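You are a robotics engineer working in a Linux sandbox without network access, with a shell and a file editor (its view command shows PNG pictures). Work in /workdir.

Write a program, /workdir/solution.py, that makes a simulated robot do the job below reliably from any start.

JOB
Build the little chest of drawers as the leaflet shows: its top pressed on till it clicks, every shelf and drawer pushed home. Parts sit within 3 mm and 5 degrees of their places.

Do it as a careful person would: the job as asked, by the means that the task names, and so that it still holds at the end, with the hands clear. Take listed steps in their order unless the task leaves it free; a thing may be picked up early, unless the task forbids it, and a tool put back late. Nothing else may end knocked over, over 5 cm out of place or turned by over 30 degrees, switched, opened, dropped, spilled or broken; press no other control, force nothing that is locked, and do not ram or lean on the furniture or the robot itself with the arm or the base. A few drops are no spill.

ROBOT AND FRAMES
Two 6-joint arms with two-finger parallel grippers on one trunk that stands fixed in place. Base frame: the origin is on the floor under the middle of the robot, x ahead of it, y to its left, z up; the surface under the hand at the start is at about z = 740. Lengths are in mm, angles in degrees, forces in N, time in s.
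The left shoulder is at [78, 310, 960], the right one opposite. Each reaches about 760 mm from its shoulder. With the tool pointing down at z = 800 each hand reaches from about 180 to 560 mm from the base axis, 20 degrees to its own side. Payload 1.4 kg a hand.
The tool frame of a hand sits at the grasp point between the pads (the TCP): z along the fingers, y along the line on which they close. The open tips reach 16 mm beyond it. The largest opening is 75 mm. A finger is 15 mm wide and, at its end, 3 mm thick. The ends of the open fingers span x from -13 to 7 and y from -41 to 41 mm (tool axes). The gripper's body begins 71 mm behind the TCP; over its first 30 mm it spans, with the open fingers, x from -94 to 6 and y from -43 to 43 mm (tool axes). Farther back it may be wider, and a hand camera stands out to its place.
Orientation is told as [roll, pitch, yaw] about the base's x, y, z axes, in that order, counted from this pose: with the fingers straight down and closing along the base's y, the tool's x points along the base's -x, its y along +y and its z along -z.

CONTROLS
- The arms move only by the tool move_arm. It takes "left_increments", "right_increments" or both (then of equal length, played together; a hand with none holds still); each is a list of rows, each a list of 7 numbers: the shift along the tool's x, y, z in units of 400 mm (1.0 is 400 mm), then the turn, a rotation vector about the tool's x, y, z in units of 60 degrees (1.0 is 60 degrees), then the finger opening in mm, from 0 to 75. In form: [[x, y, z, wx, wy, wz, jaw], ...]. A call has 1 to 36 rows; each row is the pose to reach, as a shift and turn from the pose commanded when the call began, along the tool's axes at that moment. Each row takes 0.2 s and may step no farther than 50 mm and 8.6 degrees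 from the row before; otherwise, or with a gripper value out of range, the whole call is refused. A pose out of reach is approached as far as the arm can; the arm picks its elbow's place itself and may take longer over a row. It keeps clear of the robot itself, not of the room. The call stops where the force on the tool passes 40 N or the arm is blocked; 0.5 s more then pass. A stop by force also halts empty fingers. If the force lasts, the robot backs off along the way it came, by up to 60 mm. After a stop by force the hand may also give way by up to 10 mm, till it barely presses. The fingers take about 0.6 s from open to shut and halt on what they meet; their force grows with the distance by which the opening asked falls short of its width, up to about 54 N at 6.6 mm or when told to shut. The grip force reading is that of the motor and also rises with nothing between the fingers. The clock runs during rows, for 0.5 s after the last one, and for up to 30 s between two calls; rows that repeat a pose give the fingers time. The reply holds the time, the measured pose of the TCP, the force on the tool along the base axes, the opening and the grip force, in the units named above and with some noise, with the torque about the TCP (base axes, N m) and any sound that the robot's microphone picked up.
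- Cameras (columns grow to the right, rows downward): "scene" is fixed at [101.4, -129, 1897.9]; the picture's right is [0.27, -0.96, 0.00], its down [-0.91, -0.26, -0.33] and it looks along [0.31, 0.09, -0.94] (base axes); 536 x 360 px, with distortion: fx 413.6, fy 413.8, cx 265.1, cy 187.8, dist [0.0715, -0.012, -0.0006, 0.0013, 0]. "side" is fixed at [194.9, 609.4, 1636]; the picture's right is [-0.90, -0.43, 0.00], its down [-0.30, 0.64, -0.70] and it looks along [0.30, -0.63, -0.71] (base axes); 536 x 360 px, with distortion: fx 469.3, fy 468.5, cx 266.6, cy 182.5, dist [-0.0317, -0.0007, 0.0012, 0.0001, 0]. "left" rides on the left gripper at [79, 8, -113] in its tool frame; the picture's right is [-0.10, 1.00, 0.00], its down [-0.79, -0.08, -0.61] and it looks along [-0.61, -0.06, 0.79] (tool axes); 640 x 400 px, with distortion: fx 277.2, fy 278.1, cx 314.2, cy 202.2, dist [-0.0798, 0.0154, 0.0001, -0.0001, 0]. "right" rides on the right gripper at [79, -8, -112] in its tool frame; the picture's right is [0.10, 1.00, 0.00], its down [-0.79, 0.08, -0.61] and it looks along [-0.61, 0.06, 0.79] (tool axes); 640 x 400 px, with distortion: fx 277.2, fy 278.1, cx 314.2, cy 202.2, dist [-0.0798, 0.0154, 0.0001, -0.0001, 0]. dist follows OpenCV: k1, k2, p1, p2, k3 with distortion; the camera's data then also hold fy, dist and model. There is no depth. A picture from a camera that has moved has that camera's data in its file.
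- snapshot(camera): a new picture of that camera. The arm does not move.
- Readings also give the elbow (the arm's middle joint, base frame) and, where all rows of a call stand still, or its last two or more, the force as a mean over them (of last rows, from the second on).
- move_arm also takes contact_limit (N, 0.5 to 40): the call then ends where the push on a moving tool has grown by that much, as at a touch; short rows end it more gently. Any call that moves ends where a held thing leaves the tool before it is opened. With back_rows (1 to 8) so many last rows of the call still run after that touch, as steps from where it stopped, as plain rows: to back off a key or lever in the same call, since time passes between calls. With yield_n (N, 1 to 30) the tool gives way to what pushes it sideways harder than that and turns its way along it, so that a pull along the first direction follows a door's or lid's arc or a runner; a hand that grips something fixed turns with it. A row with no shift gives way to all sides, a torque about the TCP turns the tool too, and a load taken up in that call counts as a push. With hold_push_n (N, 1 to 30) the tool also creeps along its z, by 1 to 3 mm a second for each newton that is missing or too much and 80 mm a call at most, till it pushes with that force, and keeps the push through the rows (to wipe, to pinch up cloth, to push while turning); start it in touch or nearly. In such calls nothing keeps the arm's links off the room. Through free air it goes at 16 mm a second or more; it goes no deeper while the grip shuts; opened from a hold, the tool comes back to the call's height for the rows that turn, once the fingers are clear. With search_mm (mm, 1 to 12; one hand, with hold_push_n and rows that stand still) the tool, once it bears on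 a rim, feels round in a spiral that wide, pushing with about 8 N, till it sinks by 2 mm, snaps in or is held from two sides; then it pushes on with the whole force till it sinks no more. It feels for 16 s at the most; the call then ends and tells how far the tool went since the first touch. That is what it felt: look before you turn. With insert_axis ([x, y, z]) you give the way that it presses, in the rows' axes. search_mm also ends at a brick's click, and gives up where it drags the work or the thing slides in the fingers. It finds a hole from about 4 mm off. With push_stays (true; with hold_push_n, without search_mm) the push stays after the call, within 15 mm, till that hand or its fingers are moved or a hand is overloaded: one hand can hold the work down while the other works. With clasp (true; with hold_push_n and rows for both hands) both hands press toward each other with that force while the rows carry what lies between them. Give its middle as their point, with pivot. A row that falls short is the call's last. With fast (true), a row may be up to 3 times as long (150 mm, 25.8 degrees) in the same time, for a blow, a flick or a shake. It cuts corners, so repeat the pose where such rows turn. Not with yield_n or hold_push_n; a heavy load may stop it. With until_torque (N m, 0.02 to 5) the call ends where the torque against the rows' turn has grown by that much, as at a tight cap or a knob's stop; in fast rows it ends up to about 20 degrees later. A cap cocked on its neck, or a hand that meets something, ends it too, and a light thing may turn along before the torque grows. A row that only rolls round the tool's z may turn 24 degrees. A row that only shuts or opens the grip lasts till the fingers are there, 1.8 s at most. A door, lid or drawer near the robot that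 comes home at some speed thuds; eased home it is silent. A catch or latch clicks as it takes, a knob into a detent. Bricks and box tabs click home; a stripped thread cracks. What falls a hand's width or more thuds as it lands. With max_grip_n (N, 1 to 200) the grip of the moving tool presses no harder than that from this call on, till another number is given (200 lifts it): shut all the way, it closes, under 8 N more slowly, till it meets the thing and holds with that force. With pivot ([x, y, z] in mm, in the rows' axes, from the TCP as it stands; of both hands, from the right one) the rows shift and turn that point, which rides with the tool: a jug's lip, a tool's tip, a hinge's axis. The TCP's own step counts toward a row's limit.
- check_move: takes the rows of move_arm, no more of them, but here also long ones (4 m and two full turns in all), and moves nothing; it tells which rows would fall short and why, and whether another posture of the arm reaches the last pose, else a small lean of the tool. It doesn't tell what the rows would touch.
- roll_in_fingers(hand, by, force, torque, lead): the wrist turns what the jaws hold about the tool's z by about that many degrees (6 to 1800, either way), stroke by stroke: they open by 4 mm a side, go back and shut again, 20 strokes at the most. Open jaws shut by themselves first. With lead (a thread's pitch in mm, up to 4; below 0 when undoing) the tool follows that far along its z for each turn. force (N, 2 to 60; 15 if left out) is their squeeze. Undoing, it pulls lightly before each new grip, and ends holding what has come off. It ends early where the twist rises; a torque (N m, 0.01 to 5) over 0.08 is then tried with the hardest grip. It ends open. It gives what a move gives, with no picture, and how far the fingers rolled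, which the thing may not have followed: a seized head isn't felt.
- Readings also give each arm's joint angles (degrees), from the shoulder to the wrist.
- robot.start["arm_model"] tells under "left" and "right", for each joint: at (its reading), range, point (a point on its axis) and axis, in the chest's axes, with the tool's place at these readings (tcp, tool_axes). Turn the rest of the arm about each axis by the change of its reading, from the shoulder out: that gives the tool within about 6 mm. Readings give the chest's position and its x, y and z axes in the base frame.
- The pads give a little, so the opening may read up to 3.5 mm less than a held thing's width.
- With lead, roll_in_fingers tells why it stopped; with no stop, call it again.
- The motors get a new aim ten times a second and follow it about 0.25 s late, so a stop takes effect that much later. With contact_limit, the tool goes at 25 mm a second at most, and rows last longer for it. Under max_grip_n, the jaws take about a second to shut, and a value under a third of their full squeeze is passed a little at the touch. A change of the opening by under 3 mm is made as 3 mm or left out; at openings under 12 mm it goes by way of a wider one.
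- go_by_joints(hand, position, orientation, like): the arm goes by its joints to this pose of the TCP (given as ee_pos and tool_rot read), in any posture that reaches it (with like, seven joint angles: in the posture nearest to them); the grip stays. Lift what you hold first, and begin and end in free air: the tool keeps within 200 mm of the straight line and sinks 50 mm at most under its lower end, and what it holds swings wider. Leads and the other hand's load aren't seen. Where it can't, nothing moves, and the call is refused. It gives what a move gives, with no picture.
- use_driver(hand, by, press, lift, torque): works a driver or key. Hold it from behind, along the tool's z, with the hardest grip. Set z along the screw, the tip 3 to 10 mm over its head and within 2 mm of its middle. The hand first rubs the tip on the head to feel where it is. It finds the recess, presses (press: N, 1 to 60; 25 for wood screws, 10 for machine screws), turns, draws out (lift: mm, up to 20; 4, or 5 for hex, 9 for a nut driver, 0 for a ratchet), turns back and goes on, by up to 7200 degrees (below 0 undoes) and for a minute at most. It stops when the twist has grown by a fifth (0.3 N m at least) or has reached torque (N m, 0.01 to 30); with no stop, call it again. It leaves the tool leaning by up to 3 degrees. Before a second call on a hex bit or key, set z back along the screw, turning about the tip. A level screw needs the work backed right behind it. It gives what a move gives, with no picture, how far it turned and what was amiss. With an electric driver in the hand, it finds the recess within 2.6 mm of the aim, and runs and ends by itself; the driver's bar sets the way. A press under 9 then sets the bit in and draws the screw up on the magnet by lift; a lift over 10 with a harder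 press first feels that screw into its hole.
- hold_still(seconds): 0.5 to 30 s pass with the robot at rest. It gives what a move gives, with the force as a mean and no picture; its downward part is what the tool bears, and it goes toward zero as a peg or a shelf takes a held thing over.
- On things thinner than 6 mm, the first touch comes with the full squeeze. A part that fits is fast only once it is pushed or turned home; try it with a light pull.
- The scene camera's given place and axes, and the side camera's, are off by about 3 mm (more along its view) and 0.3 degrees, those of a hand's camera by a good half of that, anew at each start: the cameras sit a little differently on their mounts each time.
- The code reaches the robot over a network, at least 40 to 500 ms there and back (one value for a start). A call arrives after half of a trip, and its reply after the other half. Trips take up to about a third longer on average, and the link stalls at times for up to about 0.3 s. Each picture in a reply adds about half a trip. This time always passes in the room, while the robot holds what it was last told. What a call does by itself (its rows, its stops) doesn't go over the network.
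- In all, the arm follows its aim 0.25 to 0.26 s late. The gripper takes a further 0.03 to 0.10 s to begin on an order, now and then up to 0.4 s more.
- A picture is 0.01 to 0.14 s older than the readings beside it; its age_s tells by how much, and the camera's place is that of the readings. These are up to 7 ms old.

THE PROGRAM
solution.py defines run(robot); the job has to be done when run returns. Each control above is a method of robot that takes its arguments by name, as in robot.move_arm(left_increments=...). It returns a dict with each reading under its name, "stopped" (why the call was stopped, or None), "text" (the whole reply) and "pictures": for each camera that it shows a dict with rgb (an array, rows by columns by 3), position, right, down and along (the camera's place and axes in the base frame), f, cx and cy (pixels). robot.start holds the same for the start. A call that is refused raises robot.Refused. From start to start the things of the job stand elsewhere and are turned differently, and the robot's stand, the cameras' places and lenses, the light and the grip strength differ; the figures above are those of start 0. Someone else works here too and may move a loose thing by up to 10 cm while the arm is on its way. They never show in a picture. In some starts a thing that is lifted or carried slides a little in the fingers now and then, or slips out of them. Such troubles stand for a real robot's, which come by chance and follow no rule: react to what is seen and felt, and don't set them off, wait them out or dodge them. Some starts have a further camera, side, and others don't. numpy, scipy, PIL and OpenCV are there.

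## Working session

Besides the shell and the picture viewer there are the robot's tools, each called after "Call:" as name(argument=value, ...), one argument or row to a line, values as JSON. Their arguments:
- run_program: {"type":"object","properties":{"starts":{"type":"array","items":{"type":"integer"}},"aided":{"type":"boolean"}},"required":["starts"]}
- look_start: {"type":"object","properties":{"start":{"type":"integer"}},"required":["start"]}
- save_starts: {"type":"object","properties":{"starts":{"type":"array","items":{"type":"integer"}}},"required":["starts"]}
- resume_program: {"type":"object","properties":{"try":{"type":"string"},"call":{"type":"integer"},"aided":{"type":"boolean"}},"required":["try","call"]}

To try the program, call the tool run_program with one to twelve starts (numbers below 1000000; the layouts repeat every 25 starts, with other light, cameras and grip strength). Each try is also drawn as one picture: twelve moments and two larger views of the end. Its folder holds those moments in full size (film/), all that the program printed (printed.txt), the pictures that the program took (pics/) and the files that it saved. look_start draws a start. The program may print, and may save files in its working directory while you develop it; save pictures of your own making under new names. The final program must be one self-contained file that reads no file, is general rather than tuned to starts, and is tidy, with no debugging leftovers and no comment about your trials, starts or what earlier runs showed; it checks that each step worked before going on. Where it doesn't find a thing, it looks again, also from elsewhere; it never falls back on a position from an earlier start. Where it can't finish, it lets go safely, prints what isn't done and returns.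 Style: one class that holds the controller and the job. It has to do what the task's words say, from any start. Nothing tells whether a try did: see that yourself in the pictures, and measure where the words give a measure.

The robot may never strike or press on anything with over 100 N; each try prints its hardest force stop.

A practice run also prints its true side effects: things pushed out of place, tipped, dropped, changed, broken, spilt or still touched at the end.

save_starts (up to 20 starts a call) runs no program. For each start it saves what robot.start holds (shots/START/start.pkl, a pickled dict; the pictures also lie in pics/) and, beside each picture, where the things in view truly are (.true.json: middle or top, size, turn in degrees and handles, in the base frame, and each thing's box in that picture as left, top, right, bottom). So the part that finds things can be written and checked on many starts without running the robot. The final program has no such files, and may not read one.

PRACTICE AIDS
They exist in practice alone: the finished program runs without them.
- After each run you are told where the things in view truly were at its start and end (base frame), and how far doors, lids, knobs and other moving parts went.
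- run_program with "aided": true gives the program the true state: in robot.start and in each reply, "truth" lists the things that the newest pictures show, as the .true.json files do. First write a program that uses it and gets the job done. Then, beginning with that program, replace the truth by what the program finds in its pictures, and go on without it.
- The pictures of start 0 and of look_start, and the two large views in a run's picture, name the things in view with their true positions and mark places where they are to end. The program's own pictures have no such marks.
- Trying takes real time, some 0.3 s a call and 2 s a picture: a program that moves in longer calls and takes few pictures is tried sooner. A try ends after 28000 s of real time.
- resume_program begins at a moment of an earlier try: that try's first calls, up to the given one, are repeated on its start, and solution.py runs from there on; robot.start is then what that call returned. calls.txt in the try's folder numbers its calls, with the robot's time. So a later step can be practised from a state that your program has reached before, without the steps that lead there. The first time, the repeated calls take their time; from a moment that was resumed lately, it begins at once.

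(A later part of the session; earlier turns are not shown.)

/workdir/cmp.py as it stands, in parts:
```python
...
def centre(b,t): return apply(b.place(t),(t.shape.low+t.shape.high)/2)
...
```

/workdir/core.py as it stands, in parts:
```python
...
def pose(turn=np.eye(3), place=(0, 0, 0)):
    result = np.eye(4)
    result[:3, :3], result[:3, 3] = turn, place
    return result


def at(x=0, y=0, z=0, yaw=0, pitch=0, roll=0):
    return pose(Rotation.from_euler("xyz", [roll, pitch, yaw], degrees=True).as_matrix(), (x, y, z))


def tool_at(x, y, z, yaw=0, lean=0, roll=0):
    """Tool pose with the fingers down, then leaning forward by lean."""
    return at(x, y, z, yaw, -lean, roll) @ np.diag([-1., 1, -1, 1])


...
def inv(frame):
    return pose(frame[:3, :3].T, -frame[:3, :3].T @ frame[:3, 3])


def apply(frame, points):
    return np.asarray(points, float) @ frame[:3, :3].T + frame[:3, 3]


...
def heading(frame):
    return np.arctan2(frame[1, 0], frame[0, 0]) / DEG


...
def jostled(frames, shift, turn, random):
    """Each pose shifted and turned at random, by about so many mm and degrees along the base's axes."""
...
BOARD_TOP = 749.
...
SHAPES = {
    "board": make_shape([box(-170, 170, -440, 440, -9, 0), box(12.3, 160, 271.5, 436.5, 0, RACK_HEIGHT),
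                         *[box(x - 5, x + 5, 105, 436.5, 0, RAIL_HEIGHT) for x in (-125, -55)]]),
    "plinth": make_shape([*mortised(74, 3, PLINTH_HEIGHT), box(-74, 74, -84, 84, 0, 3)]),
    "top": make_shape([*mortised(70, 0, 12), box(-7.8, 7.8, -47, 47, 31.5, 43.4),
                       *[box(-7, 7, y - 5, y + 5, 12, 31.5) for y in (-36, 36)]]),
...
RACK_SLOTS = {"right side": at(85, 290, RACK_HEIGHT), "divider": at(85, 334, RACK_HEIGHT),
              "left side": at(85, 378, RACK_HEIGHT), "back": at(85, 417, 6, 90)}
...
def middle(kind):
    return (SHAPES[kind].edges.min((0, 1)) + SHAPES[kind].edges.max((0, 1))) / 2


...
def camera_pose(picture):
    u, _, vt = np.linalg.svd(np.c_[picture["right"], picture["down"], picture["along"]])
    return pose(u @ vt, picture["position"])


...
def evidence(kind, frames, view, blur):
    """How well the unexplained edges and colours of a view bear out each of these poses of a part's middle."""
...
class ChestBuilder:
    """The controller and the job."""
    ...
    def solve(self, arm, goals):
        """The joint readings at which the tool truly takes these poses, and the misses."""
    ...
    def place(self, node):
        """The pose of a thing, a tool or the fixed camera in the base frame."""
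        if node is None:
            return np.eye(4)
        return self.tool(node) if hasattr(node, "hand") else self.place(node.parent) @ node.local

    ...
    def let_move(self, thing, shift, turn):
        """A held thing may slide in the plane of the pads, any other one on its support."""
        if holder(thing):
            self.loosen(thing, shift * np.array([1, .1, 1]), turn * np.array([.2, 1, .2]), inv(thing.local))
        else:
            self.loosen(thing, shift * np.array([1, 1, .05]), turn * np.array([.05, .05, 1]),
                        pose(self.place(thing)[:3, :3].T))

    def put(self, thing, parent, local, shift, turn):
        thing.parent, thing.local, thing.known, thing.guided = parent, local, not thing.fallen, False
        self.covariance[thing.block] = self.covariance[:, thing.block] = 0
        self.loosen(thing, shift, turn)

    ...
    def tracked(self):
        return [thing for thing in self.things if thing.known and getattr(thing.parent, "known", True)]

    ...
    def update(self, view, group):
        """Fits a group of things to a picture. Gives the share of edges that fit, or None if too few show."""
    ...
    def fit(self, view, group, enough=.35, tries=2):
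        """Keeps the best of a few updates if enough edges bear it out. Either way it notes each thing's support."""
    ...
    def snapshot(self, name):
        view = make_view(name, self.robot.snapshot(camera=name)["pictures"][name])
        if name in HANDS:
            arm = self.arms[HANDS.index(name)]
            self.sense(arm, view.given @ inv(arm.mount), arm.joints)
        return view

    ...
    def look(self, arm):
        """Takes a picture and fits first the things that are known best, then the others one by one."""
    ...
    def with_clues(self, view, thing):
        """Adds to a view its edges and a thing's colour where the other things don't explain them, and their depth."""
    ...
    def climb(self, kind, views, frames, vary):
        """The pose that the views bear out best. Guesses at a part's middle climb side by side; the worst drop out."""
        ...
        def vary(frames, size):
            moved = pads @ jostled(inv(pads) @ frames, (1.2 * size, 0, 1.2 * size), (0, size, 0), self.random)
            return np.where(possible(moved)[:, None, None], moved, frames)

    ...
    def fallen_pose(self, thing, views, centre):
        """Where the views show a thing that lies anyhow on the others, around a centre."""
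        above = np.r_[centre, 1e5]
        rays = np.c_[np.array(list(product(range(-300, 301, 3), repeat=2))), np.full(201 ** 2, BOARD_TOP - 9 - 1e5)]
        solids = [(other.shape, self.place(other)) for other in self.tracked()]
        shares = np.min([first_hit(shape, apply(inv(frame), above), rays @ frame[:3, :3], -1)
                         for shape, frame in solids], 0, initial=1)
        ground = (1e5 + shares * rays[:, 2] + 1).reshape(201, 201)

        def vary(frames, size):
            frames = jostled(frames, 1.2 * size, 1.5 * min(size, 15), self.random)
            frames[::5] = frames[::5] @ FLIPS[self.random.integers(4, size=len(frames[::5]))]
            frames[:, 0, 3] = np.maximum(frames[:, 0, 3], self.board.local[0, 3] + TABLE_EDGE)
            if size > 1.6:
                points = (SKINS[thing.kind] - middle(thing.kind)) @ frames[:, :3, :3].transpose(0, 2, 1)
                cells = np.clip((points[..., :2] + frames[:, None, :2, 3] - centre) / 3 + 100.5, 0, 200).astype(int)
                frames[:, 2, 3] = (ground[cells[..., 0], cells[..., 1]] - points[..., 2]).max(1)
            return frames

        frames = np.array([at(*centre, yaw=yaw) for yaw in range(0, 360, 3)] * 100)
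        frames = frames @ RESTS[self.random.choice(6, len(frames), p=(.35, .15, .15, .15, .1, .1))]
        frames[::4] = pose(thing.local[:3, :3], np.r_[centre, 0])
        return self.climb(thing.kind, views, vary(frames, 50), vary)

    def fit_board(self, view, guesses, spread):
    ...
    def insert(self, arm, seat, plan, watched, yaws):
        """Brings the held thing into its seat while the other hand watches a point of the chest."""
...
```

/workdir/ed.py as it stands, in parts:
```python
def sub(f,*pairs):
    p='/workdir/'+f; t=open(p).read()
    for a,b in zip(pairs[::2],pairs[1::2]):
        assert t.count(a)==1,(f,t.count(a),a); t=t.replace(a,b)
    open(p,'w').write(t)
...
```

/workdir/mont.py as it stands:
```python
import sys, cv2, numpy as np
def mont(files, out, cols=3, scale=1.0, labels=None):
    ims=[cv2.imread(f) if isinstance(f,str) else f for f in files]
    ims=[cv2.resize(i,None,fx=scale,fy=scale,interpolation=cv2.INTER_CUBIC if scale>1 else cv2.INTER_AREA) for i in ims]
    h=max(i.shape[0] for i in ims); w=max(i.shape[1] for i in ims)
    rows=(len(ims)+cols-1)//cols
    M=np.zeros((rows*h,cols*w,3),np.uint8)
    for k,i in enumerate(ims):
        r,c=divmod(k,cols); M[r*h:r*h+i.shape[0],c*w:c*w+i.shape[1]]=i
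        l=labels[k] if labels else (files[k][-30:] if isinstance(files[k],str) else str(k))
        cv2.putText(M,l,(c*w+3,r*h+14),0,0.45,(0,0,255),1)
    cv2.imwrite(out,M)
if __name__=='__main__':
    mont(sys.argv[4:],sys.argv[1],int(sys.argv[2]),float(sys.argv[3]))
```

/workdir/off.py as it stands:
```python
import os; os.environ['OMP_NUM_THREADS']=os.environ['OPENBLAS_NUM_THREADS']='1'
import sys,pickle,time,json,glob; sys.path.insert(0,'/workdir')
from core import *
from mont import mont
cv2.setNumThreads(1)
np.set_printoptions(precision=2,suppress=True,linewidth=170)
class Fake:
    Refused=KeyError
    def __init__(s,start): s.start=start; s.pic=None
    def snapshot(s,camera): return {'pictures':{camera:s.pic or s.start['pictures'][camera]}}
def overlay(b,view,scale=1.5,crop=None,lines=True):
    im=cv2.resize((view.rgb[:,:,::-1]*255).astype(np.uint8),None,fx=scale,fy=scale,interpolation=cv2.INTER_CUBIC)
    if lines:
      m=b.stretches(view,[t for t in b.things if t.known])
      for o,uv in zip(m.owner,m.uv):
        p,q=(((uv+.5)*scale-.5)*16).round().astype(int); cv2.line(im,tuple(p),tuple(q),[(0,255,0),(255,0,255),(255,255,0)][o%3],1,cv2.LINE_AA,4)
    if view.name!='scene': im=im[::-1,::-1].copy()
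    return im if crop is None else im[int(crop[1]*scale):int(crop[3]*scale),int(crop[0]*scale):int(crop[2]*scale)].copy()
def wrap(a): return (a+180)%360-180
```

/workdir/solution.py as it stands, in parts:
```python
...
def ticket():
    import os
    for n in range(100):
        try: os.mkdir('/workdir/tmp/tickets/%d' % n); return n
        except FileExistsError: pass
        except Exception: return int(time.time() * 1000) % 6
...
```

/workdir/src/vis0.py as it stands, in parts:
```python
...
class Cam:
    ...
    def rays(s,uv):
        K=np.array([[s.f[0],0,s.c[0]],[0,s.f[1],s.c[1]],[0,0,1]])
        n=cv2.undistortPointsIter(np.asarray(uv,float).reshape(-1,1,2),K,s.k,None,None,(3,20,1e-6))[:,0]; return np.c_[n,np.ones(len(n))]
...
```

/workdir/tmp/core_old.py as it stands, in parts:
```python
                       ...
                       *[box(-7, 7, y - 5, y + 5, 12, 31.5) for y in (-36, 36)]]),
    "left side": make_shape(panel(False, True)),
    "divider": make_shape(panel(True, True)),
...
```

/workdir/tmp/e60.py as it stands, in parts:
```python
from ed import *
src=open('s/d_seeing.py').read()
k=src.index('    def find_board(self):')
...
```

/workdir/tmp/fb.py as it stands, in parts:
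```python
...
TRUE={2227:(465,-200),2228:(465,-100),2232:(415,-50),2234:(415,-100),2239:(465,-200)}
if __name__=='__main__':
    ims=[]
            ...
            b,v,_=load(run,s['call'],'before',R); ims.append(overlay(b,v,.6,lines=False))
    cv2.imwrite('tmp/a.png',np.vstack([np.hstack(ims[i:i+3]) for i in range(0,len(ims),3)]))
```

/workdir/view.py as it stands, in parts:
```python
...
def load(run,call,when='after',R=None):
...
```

```bash
cd /workdir && ls runs/044_start2252/ck_* | head -6 | tr '\n' ' '; cat > tmp/e61.py <<'EOF'
from ed import *
sub('s/d_seeing.py','''        """Where the views show a thing that lies anyhow on the others, around a centre."""
''','''        """Where the views show a thing that lies anyhow on the others, around a centre.

        A panel may also have toppled in its own plane, and stick in a slot of the rack or the plinth.
        """
''')
sub('s/d_seeing.py','''        ground = (1e5 + shares * rays[:, 2] + 1).reshape(201, 201)
''','''        ground, is_panel = (1e5 + shares * rays[:, 2] + 1).reshape(201, 201), thing.kind in RACK_SLOTS
        slotted = np.where(is_panel & (ground < BOARD_TOP + 26), np.minimum(ground, BOARD_TOP), ground)
''')
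sub('s/d_seeing.py','''                frames[:, 2, 3] = (ground[cells[..., 0], cells[..., 1]] - points[..., 2]).max(1)
''','''                heights = [(level[cells[..., 0], cells[..., 1]] - points[..., 2]).max(1) for level in (slotted, ground)]
                frames[:, 2, 3] = np.clip(frames[:, 2, 3], *heights)
''')
sub('s/d_seeing.py','''        frames = np.array([at(*centre, yaw=yaw) for yaw in range(0, 360, 3)] * 100)
''','''        frames = np.array([at(*centre, 2000, yaw) for yaw in range(0, 360, 3)] * 100)
''')
sub('s/d_seeing.py','''        frames[::4] = pose(thing.local[:3, :3], np.r_[centre, 0])
        return self.climb(thing.kind, views, vary(frames, 50), vary)
''','''        frames[::4] = pose(thing.local[:3, :3], np.r_[centre, 2000])
        frames = vary(frames, 50)
        if is_panel:
            across = thing.shape.high - thing.shape.low < 20
            toppled = jostled(np.array([at(z=-30)] * len(frames[::3])), 35 * ~across, 55 * across, self.random)
            frames[::3] = vary(thing.local @ at(*middle(thing.kind)) @ toppled, 1.7)
        return self.climb(thing.kind, views, frames, vary)
''')
EOF
cp core.py tmp/core_old.py; PYTHONPATH=$PYTHONPATH:. python tmp/e61.py && ./build.sh && awk 'length>120' solution.py | wc -l
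cat > tmp/h2252.py <<'EOF'
import sys; sys.path.insert(0,'/workdir'); sys.path.insert(0,'/workdir/tmp')
from off import *
from PIL import Image
import core_old
def make():
    b=ChestBuilder.__new__(ChestBuilder); b.__dict__.update(pickle.loads(open(glob.glob('runs/044_start2252/ck_s4_*')[0],'rb').read()))
    for t in b.things: t.shape=SHAPES[t.kind]
    b.robot=Fake(None); d=b.uprights[1]; d.fallen=True; b.put(d,None,at(z=70)@b.place(d),0,0); b.let_move(b.plinth,5,3); b.let_move(b.top,3,2)
    park={a.hand:b.solve(a,[tool_at(170,a.side*460,1010,a.side*20,5)])[0][0] for a in b.arms}
    views=[]
    for n in ('138_scene','140_left','143_left','145_left'):
        f='runs/043_start2252/pics/'+n; b.robot.pic=dict(json.load(open(f+'.json')),rgb=np.array(Image.open(f+'.png').convert('RGB')))
        for a in b.arms: a.joints=park[a.hand]; a.gap=75
        if 'left' in n:
            b.left.joints=b.solve(b.left,[camera_pose(b.robot.pic)@inv(b.left.mount)])[0][0]; v=b.look(b.left)
        else: v=b.snapshot('scene'); b.fit(v,b.tracked())
        views.append(b.with_clues(v,d))
    return b,d,views
if __name__=='__main__':
  b,d,views=make(); c=apply(d.local,middle(d.kind))[:2]
  for name,cls in (('old',core_old.ChestBuilder),('new',ChestBuilder)):
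    for k in range(2 if name=='old' else 6):
        b.random=np.random.default_rng(k); t=time.time(); r=cls.fallen_pose(b,d,views,c+b.random.normal(0,15,2))
        print(name,apply(r,middle(d.kind)).round(),round(heading(r)),r[2,:3],'score %.0f'%sum(evidence(d.kind,(r@at(*middle(d.kind)))[None],v,.8)[0] for v in views),'%.0fs'%(time.time()-t),flush=True)
EOF
python tmp/h2252.py
```

```text
runs/044_start2252/ck_end_820.pkl runs/044_start2252/ck_s10_347.pkl runs/044_start2252/ck_s11_391.pkl runs/044_start2252/ck_s12_436.pkl runs/044_start2252/ck_s13_497.pkl runs/044_start2252/ck_s14_558.pkl 0
old [570. 191. 993.] 53 [-0.01 -0.   -1.  ] score 44 6s
old [544. 200. 996.] 62 [ 0.    0.09 -1.  ] score 107 6s
new [571. 125. 837.] 177 [0.74 0.02 0.67] score 335 5s
new [570. 124. 836.] 176 [0.75 0.03 0.66] score 354 5s
new [570. 124. 836.] 176 [0.75 0.03 0.66] score 339 6s
new [570. 124. 836.] 176 [0.75 0.03 0.66] score 351 6s
new [571. 124. 836.] 176 [0.75 0.03 0.66] score 352 5s
new [570. 124. 837.] 176 [0.75 0.03 0.66] score 334 5s
```

```bash
cd /workdir && cat > tmp/h2.py <<'EOF'
import sys; sys.path.insert(0,'/workdir'); sys.path.insert(0,'/workdir/tmp')
from off import *
import core_old
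n=0
for f in sorted(glob.glob('runs/*/hunt_*.pkl'))[int(sys.argv[1])::2]:
    h=pickle.load(open(f,'rb')); b=ChestBuilder.__new__(ChestBuilder); b.__dict__.update(pickle.loads(h['state']))
    for t in b.things: t.shape=SHAPES[t.kind]
    d=b.things[h['thing']]
    if d.kind not in RACK_SLOTS: continue
    for v in h['views']: v.clues=v.clues.astype(np.float32)
    o=f[5:-4]+' '+d.kind
    for name,cls in (('old',core_old.ChestBuilder),('new',ChestBuilder))*2:
        b.random=np.random.default_rng(n); n+=1; r=cls.fallen_pose(b,d,h['views'],h['centre'])
        o+=' | %s %s %.0f'%(name,apply(r,middle(d.kind)).astype(int),sum(evidence(d.kind,(r@at(*middle(d.kind)))[None],v,.8)[0] for v in h['views']))
    print(o,flush=True)
EOF
cat > tmp/h3.py <<'EOF'
import sys; sys.path.insert(0,'/workdir'); sys.path.insert(0,'/workdir/tmp')
from h2252 import *
b,d,views=make(); print('board',b.board.local[:2,3],'left side',apply(b.place(b.uprights[2]),middle('left side')))
r=b.fallen_pose(d,views,apply(d.local,middle(d.kind))[:2]); d.fallen=False; b.put(d,None,r,2,2); ims=[]
for n in ('140_left','145_left','152_right'):
    f='runs/043_start2252/pics/'+n; b.robot.pic=dict(json.load(open(f+'.json')),rgb=np.array(Image.open(f+'.png').convert('RGB')))
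    for a in b.arms: a.joints=b.solve(a,[tool_at(170,a.side*460,1010,a.side*20,5)])[0][0]
    a=b.left if 'left' in n else b.right; a.joints=b.solve(a,[camera_pose(b.robot.pic)@inv(a.mount)])[0][0]; v=b.look(a)
    print(n,d.shown,'%.2f'%d.support,apply(d.local,middle(d.kind)).round()); ims.append(overlay(b,v,1.3,(130,100,430,360)))
cv2.imwrite('tmp/a.png',np.hstack(ims))
EOF
python tmp/h3.py; timeout 500 python tmp/h2.py 0 > tmp/o0.txt & timeout 500 python tmp/h2.py 1 > tmp/o1.txt; wait; sort tmp/o0.txt tmp/o1.txt | cut -c1-170
```

```text
board [ 465.15 -207.25] left side [557.75 170.47 832.97]
140_left 124 0.70 [571. 126. 836.]
145_left 97 0.54 [570. 126. 836.]
152_right 134 0.72 [570. 126. 836.]
024_start1020/hunt_175 back | old [440 157 787] 380 | new [439 157 787] 234 | old [440 157 787] 236 | new [552 162 767] 46
024_start1022/hunt_122 divider | old [ 658 -110  797] 247 | new [ 661 -119  794] 228 | old [ 653 -127  798] 242 | new [ 658 -111  797] 250
024_start1022/hunt_129 divider | old [462  20 782] 1253 | new [461  20 782] 1261 | old [503 206 970] 50746295 | new [461  20 782] 1267
035_start2179/hunt_142 left side | old [574 -44 830] 241 | new [574 -44 830] 240 | old [574 -44 831] 240 | new [573 -44 831] 240
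035_start2184/hunt_121 divider | old [515 385 932] 3446 | new [507 363 882] 603 | old [537 354 966] 8865315 | new [410 224 780] 290
035_start2184/hunt_130 divider | old [397 381 779] 184 | new [444 212 787] 37 | old [411 223 780] 832 | new [446 209 781] 137
```

View /workdir/tmp/a.png

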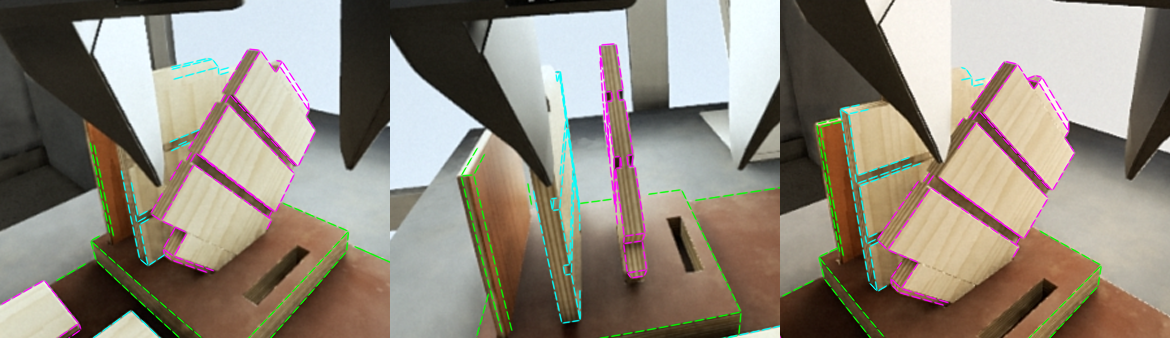

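```bash
cd /workdir; ls; wc -l s/*; cat build.sh; ls runs | tail -15; cat tmp/e61.py
```

```text
build.sh
cmp.py
core.py
dev.py
ed.py
fitall.py
fitarm.py
fiterr.py
fitgeo.py
fitk.py
geo.py
lg.sh
mont.py
off.py
pics
reach.py
runs
s
s_018
s_023
s_031
s_034
s_036
s_037
s_043
shots
solution.py
src
start0
t1.py
t_edges.py
t_scene.py
t_site.py
tmp
tools_truth.py
view.py
x.py
   458 s/a_geometry.py
   166 s/b_pictures.py
   292 s/c_arms.py
   542 s/d_seeing.py
   167 s/e_paths.py
   454 s/f_hands.py
   200 s/g_job.py
     4 s/h_run.py
  2283 total
#!/bin/bash
# build.sh [dev files...]: core.py = the program; solution.py = core + dev files
cd /workdir; cat s/[a-z]_*.py > core.py; cat core.py "$@" > solution.py
rm -rf tmp/tickets; mkdir -p tmp/tickets; chmod 777 tmp/tickets
042_start2225
042_start2232
042_start2234
042_start2239
043_start2250
043_start2251
043_start2252
043_start2253
043_start2254
043_start2255
043_start2256
043_start2257
043_start2258
043_start2259
044_start2252
from ed import *
sub('s/d_seeing.py','''        """Where the views show a thing that lies anyhow on the others, around a centre."""
''','''        """Where the views show a thing that lies anyhow on the others, around a centre.

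        A panel may also have toppled in its own plane, and stick in a slot of the rack or the plinth.
        """
''')
sub('s/d_seeing.py','''        ground = (1e5 + shares * rays[:, 2] + 1).reshape(201, 201)
''','''        ground, is_panel = (1e5 + shares * rays[:, 2] + 1).reshape(201, 201), thing.kind in RACK_SLOTS
        slotted = np.where(is_panel & (ground < BOARD_TOP + 26), np.minimum(ground, BOARD_TOP), ground)
''')
sub('s/d_seeing.py','''                frames[:, 2, 3] = (ground[cells[..., 0], cells[..., 1]] - points[..., 2]).max(1)
''','''                heights = [(level[cells[..., 0], cells[..., 1]] - points[..., 2]).max(1) for level in (slotted, ground)]
                frames[:, 2, 3] = np.clip(frames[:, 2, 3], *heights)
''')
sub('s/d_seeing.py','''        frames = np.array([at(*centre, yaw=yaw) for yaw in range(0, 360, 3)] * 100)
''','''        frames = np.array([at(*centre, 2000, yaw) for yaw in range(0, 360, 3)] * 100)
''')
sub('s/d_seeing.py','''        frames[::4] = pose(thing.local[:3, :3], np.r_[centre, 0])
        return self.climb(thing.kind, views, vary(frames, 50), vary)
''','''        frames[::4] = pose(thing.local[:3, :3], np.r_[centre, 2000])
        frames = vary(frames, 50)
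        if is_panel:
            across = thing.shape.high - thing.shape.low < 20
            toppled = jostled(np.array([at(z=-30)] * len(frames[::3])), 35 * ~across, 55 * across, self.random)
            frames[::3] = vary(thing.local @ at(*middle(thing.kind)) @ toppled, 1.7)
        return self.climb(thing.kind, views, frames, vary)
''')
```

```bash
cd /workdir; cat s/d_seeing.py
```

```text
    # ------------------------------------------------------------ the filter

    def add_state(self, spread):
        first = len(self.covariance)
        self.covariance = np.pad(self.covariance, (0, len(spread)))
        self.covariance[first:, first:] = np.diag(np.square(spread))
        return slice(first, first + len(spread))

    def add_thing(self, kind, colour="wood"):
        thing = SimpleNamespace(kind=kind, colour=colour, shape=SHAPES[kind], parent=None, local=np.eye(4),
                                block=self.add_state(np.zeros(6)), known=False, firm=False, guided=False, fallen=False,
                                tumbled=False, shown=0, support=0, knob=0, rim=0)
        self.things.append(thing)
        return thing

    def place(self, node):
        """The pose of a thing, a tool or the fixed camera in the base frame."""
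        if node is None:
            return np.eye(4)
        return self.tool(node) if hasattr(node, "hand") else self.place(node.parent) @ node.local

    def sensitivity(self, node):
        """How the filter's states move a thing or tool, as a twist in the base frame."""
        result = np.zeros((6, len(self.covariance)))
        if hasattr(node, "hand"):
            _, points, axes = forward(node, node.joints + joint_errors(node, node.joints))
            turns = adjoint(base_error(node)) @ np.c_[np.cross(points, axes), axes].T
            result[:, node.block] = np.c_[adjoint(pose(place=node.lines[0, :3, 0]))[:, :5], turns,
                                          turns * gravity_torques(node, node.joints), turns * node.backlash, turns,
                                          np.zeros((6, 6))]
        elif node is not None:
            result[:, node.block] = adjoint(self.place(node))
            result += self.sensitivity(node.parent)
        return result

    def camera(self, name):
        """The true pose of a camera and its sensitivity."""
        if name == "scene":
            return self.place(self.scene), self.sensitivity(self.scene)
        arm = self.arms[HANDS.index(name)]
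        frame, effect = self.tool(arm) @ arm.mount @ twisted(arm.errors[MOUNT]), self.sensitivity(arm)
        effect[:, arm.block][:, MOUNT] = adjoint(frame)
        return frame, effect

    def shift(self, change):
        for arm in self.arms:
            arm.errors = arm.errors + change[arm.block]
        for node in (self.scene, *self.things):
            node.local = node.local @ twisted(change[node.block])

    def belief(self):
        return ([arm.errors.copy() for arm in self.arms], [node.local for node in (self.scene, *self.things)],
                self.covariance.copy(), [(thing.shown, thing.support) for thing in self.things])

    def restore(self, belief):
        for arm, errors in zip(self.arms, belief[0]):
            arm.errors = errors.copy()
        for node, local in zip((self.scene, *self.things), belief[1]):
            node.local = local
        self.covariance = belief[2].copy()
        for thing, marks in zip(self.things, belief[3]):
            thing.shown, thing.support = marks

    def loosen(self, thing, shift, turn, axes=np.eye(4)):
        """Allows that a thing has moved by about so many mm and degrees, along axes given in its own frame."""
        spread = adjoint(axes) * np.r_[np.ones(3) * shift, np.ones(3) * turn * DEG]
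        self.covariance[thing.block, thing.block] += spread @ spread.T

    def let_move(self, thing, shift, turn):
        """A held thing may slide in the plane of the pads, any other one on its support."""
        if holder(thing):
            self.loosen(thing, shift * np.array([1, .1, 1]), turn * np.array([.2, 1, .2]), inv(thing.local))
        else:
            self.loosen(thing, shift * np.array([1, 1, .05]), turn * np.array([.05, .05, 1]),
                        pose(self.place(thing)[:3, :3].T))

    def put(self, thing, parent, local, shift, turn):
        thing.parent, thing.local, thing.known, thing.guided = parent, local, not thing.fallen, False
        self.covariance[thing.block] = self.covariance[:, thing.block] = 0
        self.loosen(thing, shift, turn)

    def doubt(self, frame, effect):
        """The spread in mm of points around a frame."""
        local = adjoint(inv(frame)) @ effect * np.array([1, 1, 1, 60, 60, 60])[:, None]
        return np.sqrt(np.trace(local @ self.covariance @ local.T))

    # ------------------------------------------------------------ seeing

    def tracked(self):
        return [thing for thing in self.things if thing.known and getattr(thing.parent, "known", True)]

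    def solids(self, view, without=None):
        """Shape, pose and margin of all that can hide something."""
        found = [(thing.shape, self.place(thing), -.03) for thing in self.tracked() if thing is not without]
        found.append((STAND, np.eye(4), 3))
        for arm in self.arms:
            tool = self.tool(arm)
            found += [(HAND_BODY, tool, 2), *[(FINGER, tool @ frame, 1.5) for frame in finger_frames(arm.gap)]]
            if view.name != arm.hand:
                found += [(LINK, at(*centre), 0) for centre in self.arm_balls(arm, arm.joints)[:6]]
        return found

    def unhidden(self, eye, points, solids):
        rays, clear = points.reshape(-1, 3) - eye, np.ones(points[..., 0].size, bool)
        ends = 1 - .3 / np.linalg.norm(rays, axis=1)
        for shape, frame, margin in solids:
            clear[clear] = first_hit(shape, apply(inv(frame), eye), rays[clear] @ frame[:3, :3], margin) > ends[clear]
        return clear.reshape(points.shape[:-1])

    def stretches(self, view, group):
        """Short visible stretches of the things' edges, and how the states move them across the picture."""
        camera, camera_effect = self.camera(view.name)
        edges = np.vstack([apply(inv(camera) @ self.place(thing), thing.shape.edges) for thing in group])
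        owners = np.repeat(np.arange(len(group)), [len(thing.shape.edges) for thing in group])
        length = np.minimum(np.linalg.norm(np.diff(pixels(view, edges), axis=1)[:, 0], axis=1) / 9, 50)
        counts = np.where(length > .4, np.maximum(length.round(), 1), 0).astype(int)
        edge = np.repeat(np.arange(len(edges)), counts)
        rank = np.arange(len(edge)) - np.repeat(np.cumsum(counts) - counts, counts)
        share = (rank[:, None] + (.12, .88)) / counts[edge, None]
        depth = np.maximum(edges[edge, :, 2], 40)
        share = (share * depth[:, :1] / (share * depth[:, :1] + (1 - share) * depth[:, 1:]))[..., None]
        ends = edges[edge, :1] * (1 - share) + edges[edge, 1:] * share
        seen = in_picture(view, ends).all(1)
        seen[seen] = self.unhidden(camera[:3, 3], apply(camera, ends[seen]), self.solids(view)).all(1)
        edge, ends = edge[seen], ends[seen]
        uv, middle = pixels(view, ends), ends.mean(1)
        normal = unit(uv[:, 1] - uv[:, 0]) @ [[0, 1], [-1, 0]]
        nudged = pixels(view, middle[:, None] + .05 * camera[:3, :3]) - pixels(view, middle)[:, None]
        slope = (nudged * normal[:, None]).sum(2) / .05
        rows = np.c_[slope, np.cross(apply(camera, middle), slope)]
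        effect = np.zeros((len(edge), len(self.covariance)))
        variance = (.35 ** 2 + .2 ** 2 * (slope ** 2).sum(1)) * np.maximum(np.bincount(edge)[edge] / 3, 1)
        for number, thing in enumerate(group):
            mine = owners[edge] == number
            effect[mine] = rows[mine] @ (self.sensitivity(thing) - camera_effect)
            if getattr(thing.parent, "hand", None) == view.name:
                variance[mine] *= 3  # the same view again and again
        return SimpleNamespace(uv=uv, owner=owners[edge], effect=effect, variance=variance)

    def update(self, view, group):
        """Fits a group of things to a picture. Gives the share of edges that fit, or None if too few show."""
        factor = root(self.covariance)
        total, spread = np.zeros(len(factor)), 1.3
        seen = self.stretches(view, group)
        while len(seen.uv) >= 10:
            effect = seen.effect @ factor
            wander = spread * np.percentile(np.linalg.norm(effect, axis=1), 80)
            if wander < 1.2:
                break
            squares, ways = np.linalg.eigh(effect.T @ effect / len(effect))
            ways = ways.T[-int(np.clip((spread ** 2 * squares > .25).sum(), 1, 7)):]
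            contrast = edge_profiles(view, seen.uv, int(min(3 * wander + 3, 50)))
            step = best_shift(contrast, effect @ ways.T, spread, np.clip(wander / 5, .5, 3), self.random) @ ways
            self.shift(factor @ step)
            total, spread = total + step, spread * .3
            seen = self.stretches(view, group)
        for reach in (3, 2):
            if reach == 2:
                seen = self.stretches(view, group)
            if len(seen.uv) < 10:
                return None
            effect, step = seen.effect @ factor, np.zeros(len(factor))
            offsets, trust = nearest_peaks(edge_profiles(view, seen.uv, reach), reach)
            for scale in (.5, .35, .3, .3):
                weights = trust / (1 + ((offsets - effect @ step) / (scale * reach)) ** 2) ** 2 / seen.variance
                information = np.eye(len(factor)) + effect.T @ (effect * weights[:, None])
                step = np.linalg.solve(information, effect.T @ (weights * offsets) - total)
            self.shift(factor @ step)
            total = total + step
        self.covariance = factor @ np.linalg.solve(information, factor.T)
        fits = trust * np.exp(-(offsets - effect @ step) ** 2)
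        for number, thing in enumerate(group):
            mine = seen.owner == number
            thing.shown, thing.support = mine.sum(), fits[mine].sum() / max(mine.sum(), 1)
        return fits.mean()

    def fit(self, view, group, enough=.35, tries=2):
        """Keeps the best of a few updates if enough edges bear it out. Either way it notes each thing's support."""
        for thing in group:
            thing.shown = thing.support = 0
        before, results = self.belief(), []
        for _ in range(tries):
            self.restore(before)
            support = self.update(view, group)
            if support is not None:
                results.append((support, self.belief()))
            if support is None or support > enough + .2:
                break
        support, after = max(results, key=lambda result: result[0], default=(0, before))
        self.restore(after if support > enough else (*before[:3], after[3]))
        return support > enough

    def snapshot(self, name):
        view = make_view(name, self.robot.snapshot(camera=name)["pictures"][name])
        if name in HANDS:
            arm = self.arms[HANDS.index(name)]
            self.sense(arm, view.given @ inv(arm.mount), arm.joints)
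        return view

    def family(self, thing):
        return [thing] + [other for other in self.things if other.parent is thing and other.known]

    def look(self, arm):
        """Takes a picture and fits first the things that are known best, then the others one by one."""
        view, known = self.snapshot(arm.hand), self.tracked()
        for thing in self.things:
            thing.shown = thing.support = 0
        limit = max(1.5, self.doubt(*self.camera(arm.hand)))
        for thing in known:
            if holder(thing):
                self.let_move(thing, .2, .25)
            elif thing is not self.board:
                self.loosen(thing, .04, .03)
            own = self.sensitivity(thing) - self.sensitivity(thing.parent)
            thing.firm = thing is self.board or self.doubt(self.place(thing), own) < limit
        firm = [thing for thing in known if thing.firm and getattr(thing.parent, "firm", True)]
        view.trusted = self.fit(view, firm, tries=2 + 2 * (limit > 8)) or limit < 4
        if view.trusted:
            self.check_board(view)
            for thing in known:
                if not thing.firm:
                    self.fit(view, [thing] + [child for child in self.family(thing)[1:] if child.firm])
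            for thing in known:
                if thing is not self.board and not hasattr(thing.parent, "kind") and not thing.guided:
                    self.check(view, thing)
                if thing.kind == "drawer" and thing.known and thing.parent is not self.plinth and not thing.guided:
                    self.find_knob(view, thing)
                    if thing.tumbled:
                        self.find_opening(view, thing)
        return view

    def colours(self, view, thing, points):
        """The colours at the visible ones of these points of a thing."""
        camera = self.camera(view.name)[0]
        points = apply(self.place(thing), points)
        local = apply(inv(camera), points)
        seen = in_picture(view, local) & self.unhidden(camera[:3, 3], points, self.solids(view))
        return sample(view.rgb, pixels(view, local[None]))[0, seen]

    def agreement(self, thing):
        """How many stretches of edge the last fit showed of a thing and its parts, and the share that fitted."""
        shown = sum(member.shown for member in self.family(thing))
        return shown, sum(member.shown * member.support for member in self.family(thing)) / max(shown, 1)

    def check_board(self, view):
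        """The other poses count from the board's, so it is moved only if it fits clearly better elsewhere."""
        shown, support = self.agreement(self.board)
        if shown > 100 and support < .45:
            before = self.belief()
            self.let_move(self.board, 5, .4)
            if not self.fit(view, self.family(self.board), support + .1, 3):
                self.restore(before)

    def check(self, view, thing):
        """Follows a thing that fits badly: near its old place, then farther off, then tilted or slid in the fingers."""
        shown, support = self.agreement(thing)
        camera, frame = self.camera(view.name)[0], self.place(thing)
        if holder(thing):
            across = abs(unit(frame[:3, 3] - camera[:3, 3]) @ self.tool(thing.parent)[:3, 1])
            in_sight = thing.kind in FACE_HEIGHT or across > .4
        else:
            in_sight = shown > 60 if len(self.family(thing)) > 1 else from_above(camera, frame[:3, 3])
        if shown <= 20 or support >= .5 or not in_sight or any(other.fallen for other in self.things):
            return
        before, results = self.belief(), []
        doubtful = support < .4 if holder(thing) else thing.kind == "drawer" and shown > 50
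        for scale, anyhow in ((1, False), (3, False), (1, True))[:2 + doubtful if holder(thing) or shown > 35 else 1]:
            if anyhow and holder(thing):
                thing.local = inv(self.tool(thing.parent)) @ self.slid_pose(thing, view)
            elif anyhow:
                self.loosen(thing, 2, 8)
            self.let_move(thing, 3 * scale, 2.5 * scale)
            enough = .5 if holder(thing) else .55 if anyhow else .42
            if self.fit(view, self.family(thing), max(support + .15, enough), 3):
< truncated lines 275-295 >
...         drawer.rim += np.sign(eye[2]) * np.clip((np.median(rim / within) - 1.25) / .15, -1, 1)
        if drawer.rim < 0:
            self.put(drawer, drawer.parent, drawer.local @ flip, 1, 1)
        drawer.rim = min(abs(drawer.rim), 2)

    def find_knob(self, view, drawer):
        """Weighs at which end of a drawer the knob's outline shows, and turns the drawer's frame to suit."""
        camera, frame = self.camera(view.name)[0], self.place(drawer)
        solids = self.solids(view, drawer) + [(DRAWER_BOX, frame, 0)]
        for sign in (1, -1) * int(drawer.shown > 25 and drawer.support > .4):
            points = apply(frame, KNOB * (sign, 1, 1))
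            local = apply(inv(camera), points)
            if in_picture(view, local).all():
                uv = pixels(view, local)
                hull = ConvexHull(uv).vertices
                ring = np.c_[hull, np.roll(hull, -1)]
                ring = ring[self.unhidden(camera[:3, 3], points[ring], solids).all(1)]
                if len(ring) >= 7:
                    drawer.knob += sign * outline_evidence(view, uv[ring], np.ptp(uv, axis=0).max())
        if drawer.knob < 0:
            self.put(drawer, drawer.parent, drawer.local @ at(yaw=180), (1, 1, .5), 1)
        drawer.knob = min(abs(drawer.knob), 3)

    def candidates(self, view, kind, colour, centre, span, level, yaws, step=2.):
        """Likely poses of a part that stands on this level, found in a plan view of its upper face."""
        camera = self.camera(view.name)[0]
        xs, ys = (np.arange(c - s, c + s, step) for c, s in zip(centre, span))
        grid = np.stack(np.meshgrid(xs, ys, [level + FACE_HEIGHT[kind]], indexing="ij"), -1)[:, :, 0]
        local = apply(inv(camera), grid)
        solids = [] if kind == "board" else self.solids(view)
        clear = self.unhidden(camera[:3, 3], grid[::3, ::3] - (0, 0, 1), solids).repeat(3, 0).repeat(3, 1)
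        valid = in_picture(view, local) & clear[:len(xs), :len(ys)] & from_above(camera, grid, .45)
        uv = pixels(view, local)
        tensor = cv2.GaussianBlur(edge_tensor(sample(view.channels, uv)), None, .8)
        maps = (np.dstack([tensor, colour_match(sample(view.rgb, uv), colour)]) * valid[..., None]).astype(np.float32)
        scores = []
        for yaw in yaws:
            template, (high, wide) = face_template(kind, yaw, step)
            padded = np.pad(maps, ((high, high), (wide, wide), (0, 0)))
            scores.append(cv2.matchTemplate(padded, template, cv2.TM_CCORR))
        scores, found = np.array(scores), []
        for _ in range(5):
            k, i, j = np.unravel_index(scores.argmax(), scores.shape)
            found.append((scores[k, i, j], at(xs[i], ys[j], level, yaws[k])))
            scores[:, max(i - 5, 0):i + 6, max(j - 5, 0):j + 6] = -1
        return found

    def guesses(self, view, thing):
        """Level poses that a lost thing may have: near its last place or, if new or told by its colour, anywhere."""
        last = thing.local
        if thing is self.plinth and len(self.family(thing)) > 1:
            shifts = sorted(product(range(-100, 101, 25), repeat=2), key=np.linalg.norm)[:57]
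            marked = self.top if self.top.parent is thing else thing
            seat = np.eye(4) if marked is thing else marked.local
            found = self.candidates(view, marked.kind, marked.colour, last[:2, 3], (200, 200),
                                    BOARD_TOP + seat[2, 3], heading(last) + np.arange(-88, 90, 4))
            return [(frame @ inv(seat), 3) for _, frame in found] + [(last @ at(*shift), 9) for shift in shifts]
        if thing.kind not in FACE_HEIGHT:
            return [(last, 3), (last, 8)]
        regions = [(last[:2, 3], (200, 200), last[2, 3])] * seen_before(thing)
        if thing.kind == "drawer" or not regions:
            regions.append((self.board.local[:2, 3], (260, 540), BOARD_TOP + RAIL_HEIGHT * (thing.kind == "shelf")))
        found = [guess for region in regions
                 for guess in self.candidates(view, thing.kind, thing.colour, *region, np.arange(-90, 90, 4))]
        return [(last, 2)] * seen_before(thing) + [
            (frame, 2.5) for score, frame in found if score > .5 and not self.overlaps(thing, frame)
            and self.clearance(SKINS[thing.kind], frame[None], self.things, 9)[0] > 0]

    def search(self, view, thing):
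        """Looks for a lost thing that stands level, or for a drawer also tilted."""
        if thing.fallen:
            return False
        before, results = self.belief(), []
        for frame, spread in self.guesses(view, thing):
            self.put(thing, None, frame, .3, .2)
            self.let_move(thing, spread, min(spread, 6))
            fitted = self.fit(view, self.family(thing), .5 if thing.kind == "drawer" and view.name in HANDS else .42)
            if not fitted and thing.kind == "drawer" and thing.support > .25:
                self.loosen(thing, 2, 8)
                fitted = self.fit(view, [thing], .58, 3)
            if fitted and self.handle_agrees(view, thing):
                shown, support = self.agreement(thing)
                if shown > 15 * min(len(self.family(thing)), 4):
                    results.append((support, self.belief()))
            thing.known = False
            self.restore(before)
        if results:
            self.restore(max(results, key=lambda result: result[0])[1])
            thing.known, thing.knob = True, 0
            self.loosen(thing, 1, 1)
            self.let_move(thing, 2, 2)
            if thing.kind == "drawer":
                self.find_knob(view, thing)
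        return thing.known

    def handle_agrees(self, view, thing):
        """The top and the plinth look alike but for the top's dark handle."""
        if thing.kind not in HANDLE_SPOTS or len(self.family(thing)) > 1:
            return True
        height = FACE_HEIGHT[thing.kind]
        handle = self.colours(view, thing, HANDLE_SPOTS[thing.kind])
        face = self.colours(view, thing, box(-55, 55, -45, 45, height, height))
        if min(len(handle), len(face)) < 4:
            return False
        return (handle[:, 1].mean() < .85 * face[:, 1].mean()) == (thing is self.top)

    def overlaps(self, thing, frame):
        points = apply(frame, self.random.uniform(thing.shape.low, thing.shape.high, (60, 3)))
        for other in self.things:
            if other.known and other is not thing and other is not self.board and other.parent is not thing:
                local = apply(inv(self.place(other)), points)
                if ((local > other.shape.low) & (local < other.shape.high)).all(1).mean() > .15:
                    return True
        return False

    def search_all(self, view):
        missed = set()
        for thing in self.things:
            if not (thing.known or thing.fallen or (thing.kind, thing.colour) in missed or self.search(view, thing)):
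                missed.add((thing.kind, thing.colour))

    def with_clues(self, view, thing):
        """Adds to a view its edges and a thing's colour where the other things don't explain them, and their depth."""
        view.camera = camera = self.camera(view.name)[0]
        grid = np.stack(np.meshgrid(*[np.arange(.5, size, 2) for size in view.size]), -1)
        flat = cv2.undistortPoints(((grid - view.centre) / view.focal).reshape(-1, 1, 2), np.eye(3), view.dist)
        rays = np.c_[flat[:, 0], np.ones(len(flat))] @ camera[:3, :3].T
        depths = np.array([np.full(len(rays), 5000.)] + [
            first_hit(shape, apply(inv(frame), camera[:3, 3]), rays @ frame[:3, :3], margin)
            for shape, frame, margin in self.solids(view, thing)])
        surfaces = 2 * depths.argmin(0) + (camera[2, 3] + depths.min(0) * rays[:, 2] > BOARD_TOP + 5)
        depth, surfaces = (image.reshape(grid.shape[:2]).repeat(2, 0).repeat(2, 1)
                           for image in (depths.min(0), surfaces))
        colour = colour_match(view.rgb, thing.colour) if thing.colour else np.zeros(depth.shape)
        alike = np.isin(surfaces, [one for one in np.unique(surfaces) if (colour[surfaces == one] > 0).mean() > .6])
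        colour[(cv2.dilate((alike | (surfaces < 2)).astype(np.uint8), np.ones((5, 5))) > 0) & (colour > 0)] = 0
        ends = self.stretches(view, [other for other in self.tracked() if other is not thing]).uv
        fresh = np.ones(depth.shape, np.uint8)
        cv2.polylines(fresh, (ends + .2 * (ends - ends[:, ::-1])).round().astype(np.int32), False, 0, 3)
        view.clues = np.dstack([edge_tensor(view.channels) * fresh[..., None], colour, depth]).astype(np.float32)
        return view

    def climb(self, kind, views, frames, vary):
        """The pose that the views bear out best. Guesses at a part's middle climb side by side; the worst drop out."""
        broods = frames[:, None]
        for blur, kept in zip(np.geomspace(7, .7, 16), np.geomspace(len(frames) / 60, 4, 16).astype(int)):
            scores = sum(evidence(kind, broods.reshape(-1, 4, 4), view, blur) for view in views)
            scores = scores.reshape(broods.shape[:2])
            best = broods[np.arange(len(broods)), scores.argmax(1)][np.argsort(-scores.max(1))[:kept]]
            broods = vary(best.repeat(min(len(frames) // 4 // kept, 200), 0), blur).reshape(kept, -1, 4, 4)
            broods[:, 0] = best
        return best[0] @ at(*-middle(kind))

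    def slid_pose(self, thing, view):
        """Where a view shows a held thing that may have slid and swung downward between the pads."""
        pads, centre = self.tool(thing.parent) @ at(z=8), at(*middle(thing.kind))
        start = self.place(thing) @ centre

        def possible(frames):
            gripped = np.linalg.solve(frames @ inv(centre), pads[:, 3])[:, :3]
            beyond = np.maximum(thing.shape.low - gripped, gripped - thing.shape.high).max(1)
            rises = (frames[:, :3, 3] - start[:3, 3]) @ np.c_[start[:3, 2], (0, 0, 1)]
            slides = np.linalg.norm(gripped - apply(centre @ inv(start), pads[:3, 3]), axis=1)
            return (slides < 80) & (beyond < 20) & (rises.min(1) < 15)

        def vary(frames, size):
            moved = pads @ jostled(inv(pads) @ frames, (1.2 * size, 0, 1.2 * size), (0, size, 0), self.random)
            return np.where(possible(moved)[:, None, None], moved, frames)

        frames = pads @ jostled(np.array([np.eye(4)] * 15000), (30, 0, 30), (0, 35, 0), self.random) @ inv(pads) @ start
        frames = frames[np.argsort(~possible(frames))[:4000]]
        return self.climb(thing.kind, [self.with_clues(view, thing)], frames, vary)

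    def fallen_pose(self, thing, views, centre):
        """Where the views show a thing that lies anyhow on the others, around a centre.

        A panel may also have toppled in its own plane, and stick in a slot of the rack or the plinth.
        """
        above = np.r_[centre, 1e5]
        rays = np.c_[np.array(list(product(range(-300, 301, 3), repeat=2))), np.full(201 ** 2, BOARD_TOP - 9 - 1e5)]
        solids = [(other.shape, self.place(other)) for other in self.tracked()]
        shares = np.min([first_hit(shape, apply(inv(frame), above), rays @ frame[:3, :3], -1)
                         for shape, frame in solids], 0, initial=1)
        ground, is_panel = (1e5 + shares * rays[:, 2] + 1).reshape(201, 201), thing.kind in RACK_SLOTS
        slotted = np.where(is_panel & (ground < BOARD_TOP + 26), np.minimum(ground, BOARD_TOP), ground)

        def vary(frames, size):
            frames = jostled(frames, 1.2 * size, 1.5 * min(size, 15), self.random)
            frames[::5] = frames[::5] @ FLIPS[self.random.integers(4, size=len(frames[::5]))]
            frames[:, 0, 3] = np.maximum(frames[:, 0, 3], self.board.local[0, 3] + TABLE_EDGE)
            if size > 1.6:
                points = (SKINS[thing.kind] - middle(thing.kind)) @ frames[:, :3, :3].transpose(0, 2, 1)
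                cells = np.clip((points[..., :2] + frames[:, None, :2, 3] - centre) / 3 + 100.5, 0, 200).astype(int)
                heights = [(level[cells[..., 0], cells[..., 1]] - points[..., 2]).max(1) for level in (slotted, ground)]
                frames[:, 2, 3] = np.clip(frames[:, 2, 3], *heights)
            return frames

        frames = np.array([at(*centre, 2000, yaw) for yaw in range(0, 360, 3)] * 100)
        frames = frames @ RESTS[self.random.choice(6, len(frames), p=(.35, .15, .15, .15, .1, .1))]
        frames[::4] = pose(thing.local[:3, :3], np.r_[centre, 2000])
        frames = vary(frames, 50)
        if is_panel:
            across = thing.shape.high - thing.shape.low < 20
            toppled = jostled(np.array([at(z=-30)] * len(frames[::3])), 35 * ~across, 55 * across, self.random)
            frames[::3] = vary(thing.local @ at(*middle(thing.kind)) @ toppled, 1.7)
        return self.climb(thing.kind, views, frames, vary)

    def fit_board(self, view, guesses, spread):
        """Fits the parts board and the panels in its rack from each scored guess, and tells whether they are there."""
        before, results = self.belief(), []
        kit = [self.board, *self.uprights, self.back]
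        for score, frame in guesses:
            self.restore(before)
            self.put(self.board, None, frame, (spread, spread, 0), (0, 0, min(spread / 6, 2)))
            for thing in kit[1:]:
                self.put(thing, self.board, RACK_SLOTS[thing.kind], 0, 0)
            self.fit(view, kit, 0)
            support = self.board.support + np.mean([thing.support for thing in self.uprights])
            results.append((score + support, support, self.belief()))
        _, support, belief = max(results, key=lambda result: result[0])
        if support < .75:
            self.restore(before)
            for thing in kit:
                thing.known = False
            return False
        self.restore(belief)
        for thing in self.uprights:
            self.loosen(thing, .3, .3)
        self.loosen(self.back, (.5, 1.5, .5), (.5, 3, .5))
        return True

    def find_board(self):
        """Finds the parts board and what lies on it with the fixed camera, or else the board with the left hand's."""
        view, before = self.snapshot("scene"), self.belief()
        self.covariance[self.scene.block, self.scene.block] *= 1e-4
        found = self.candidates(view, "board", "brown", (450, -150), (400, 750), BOARD_TOP, np.arange(-15, 16, 1.5), 4.)
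        if self.fit_board(view, found, 6):
            self.put(self.board, None, self.board.local, 0, 0)
            self.loosen(self.scene, 1, .1)
            self.search_all(view)
            return
        self.restore(before)
        anywhere = [(0, at(x, y, BOARD_TOP)) for x, y in product(range(370, 560, 60), range(-350, 101, 45))]
        for y, yaw in ((300, -50), (220, -30), (150, -10)):
            self.travel(self.left, tool_at(300, y, 1010, yaw, 10))
            if self.fit_board(self.snapshot("left"), anywhere, 20):
                return
        raise RuntimeError("the parts board was not found")
```

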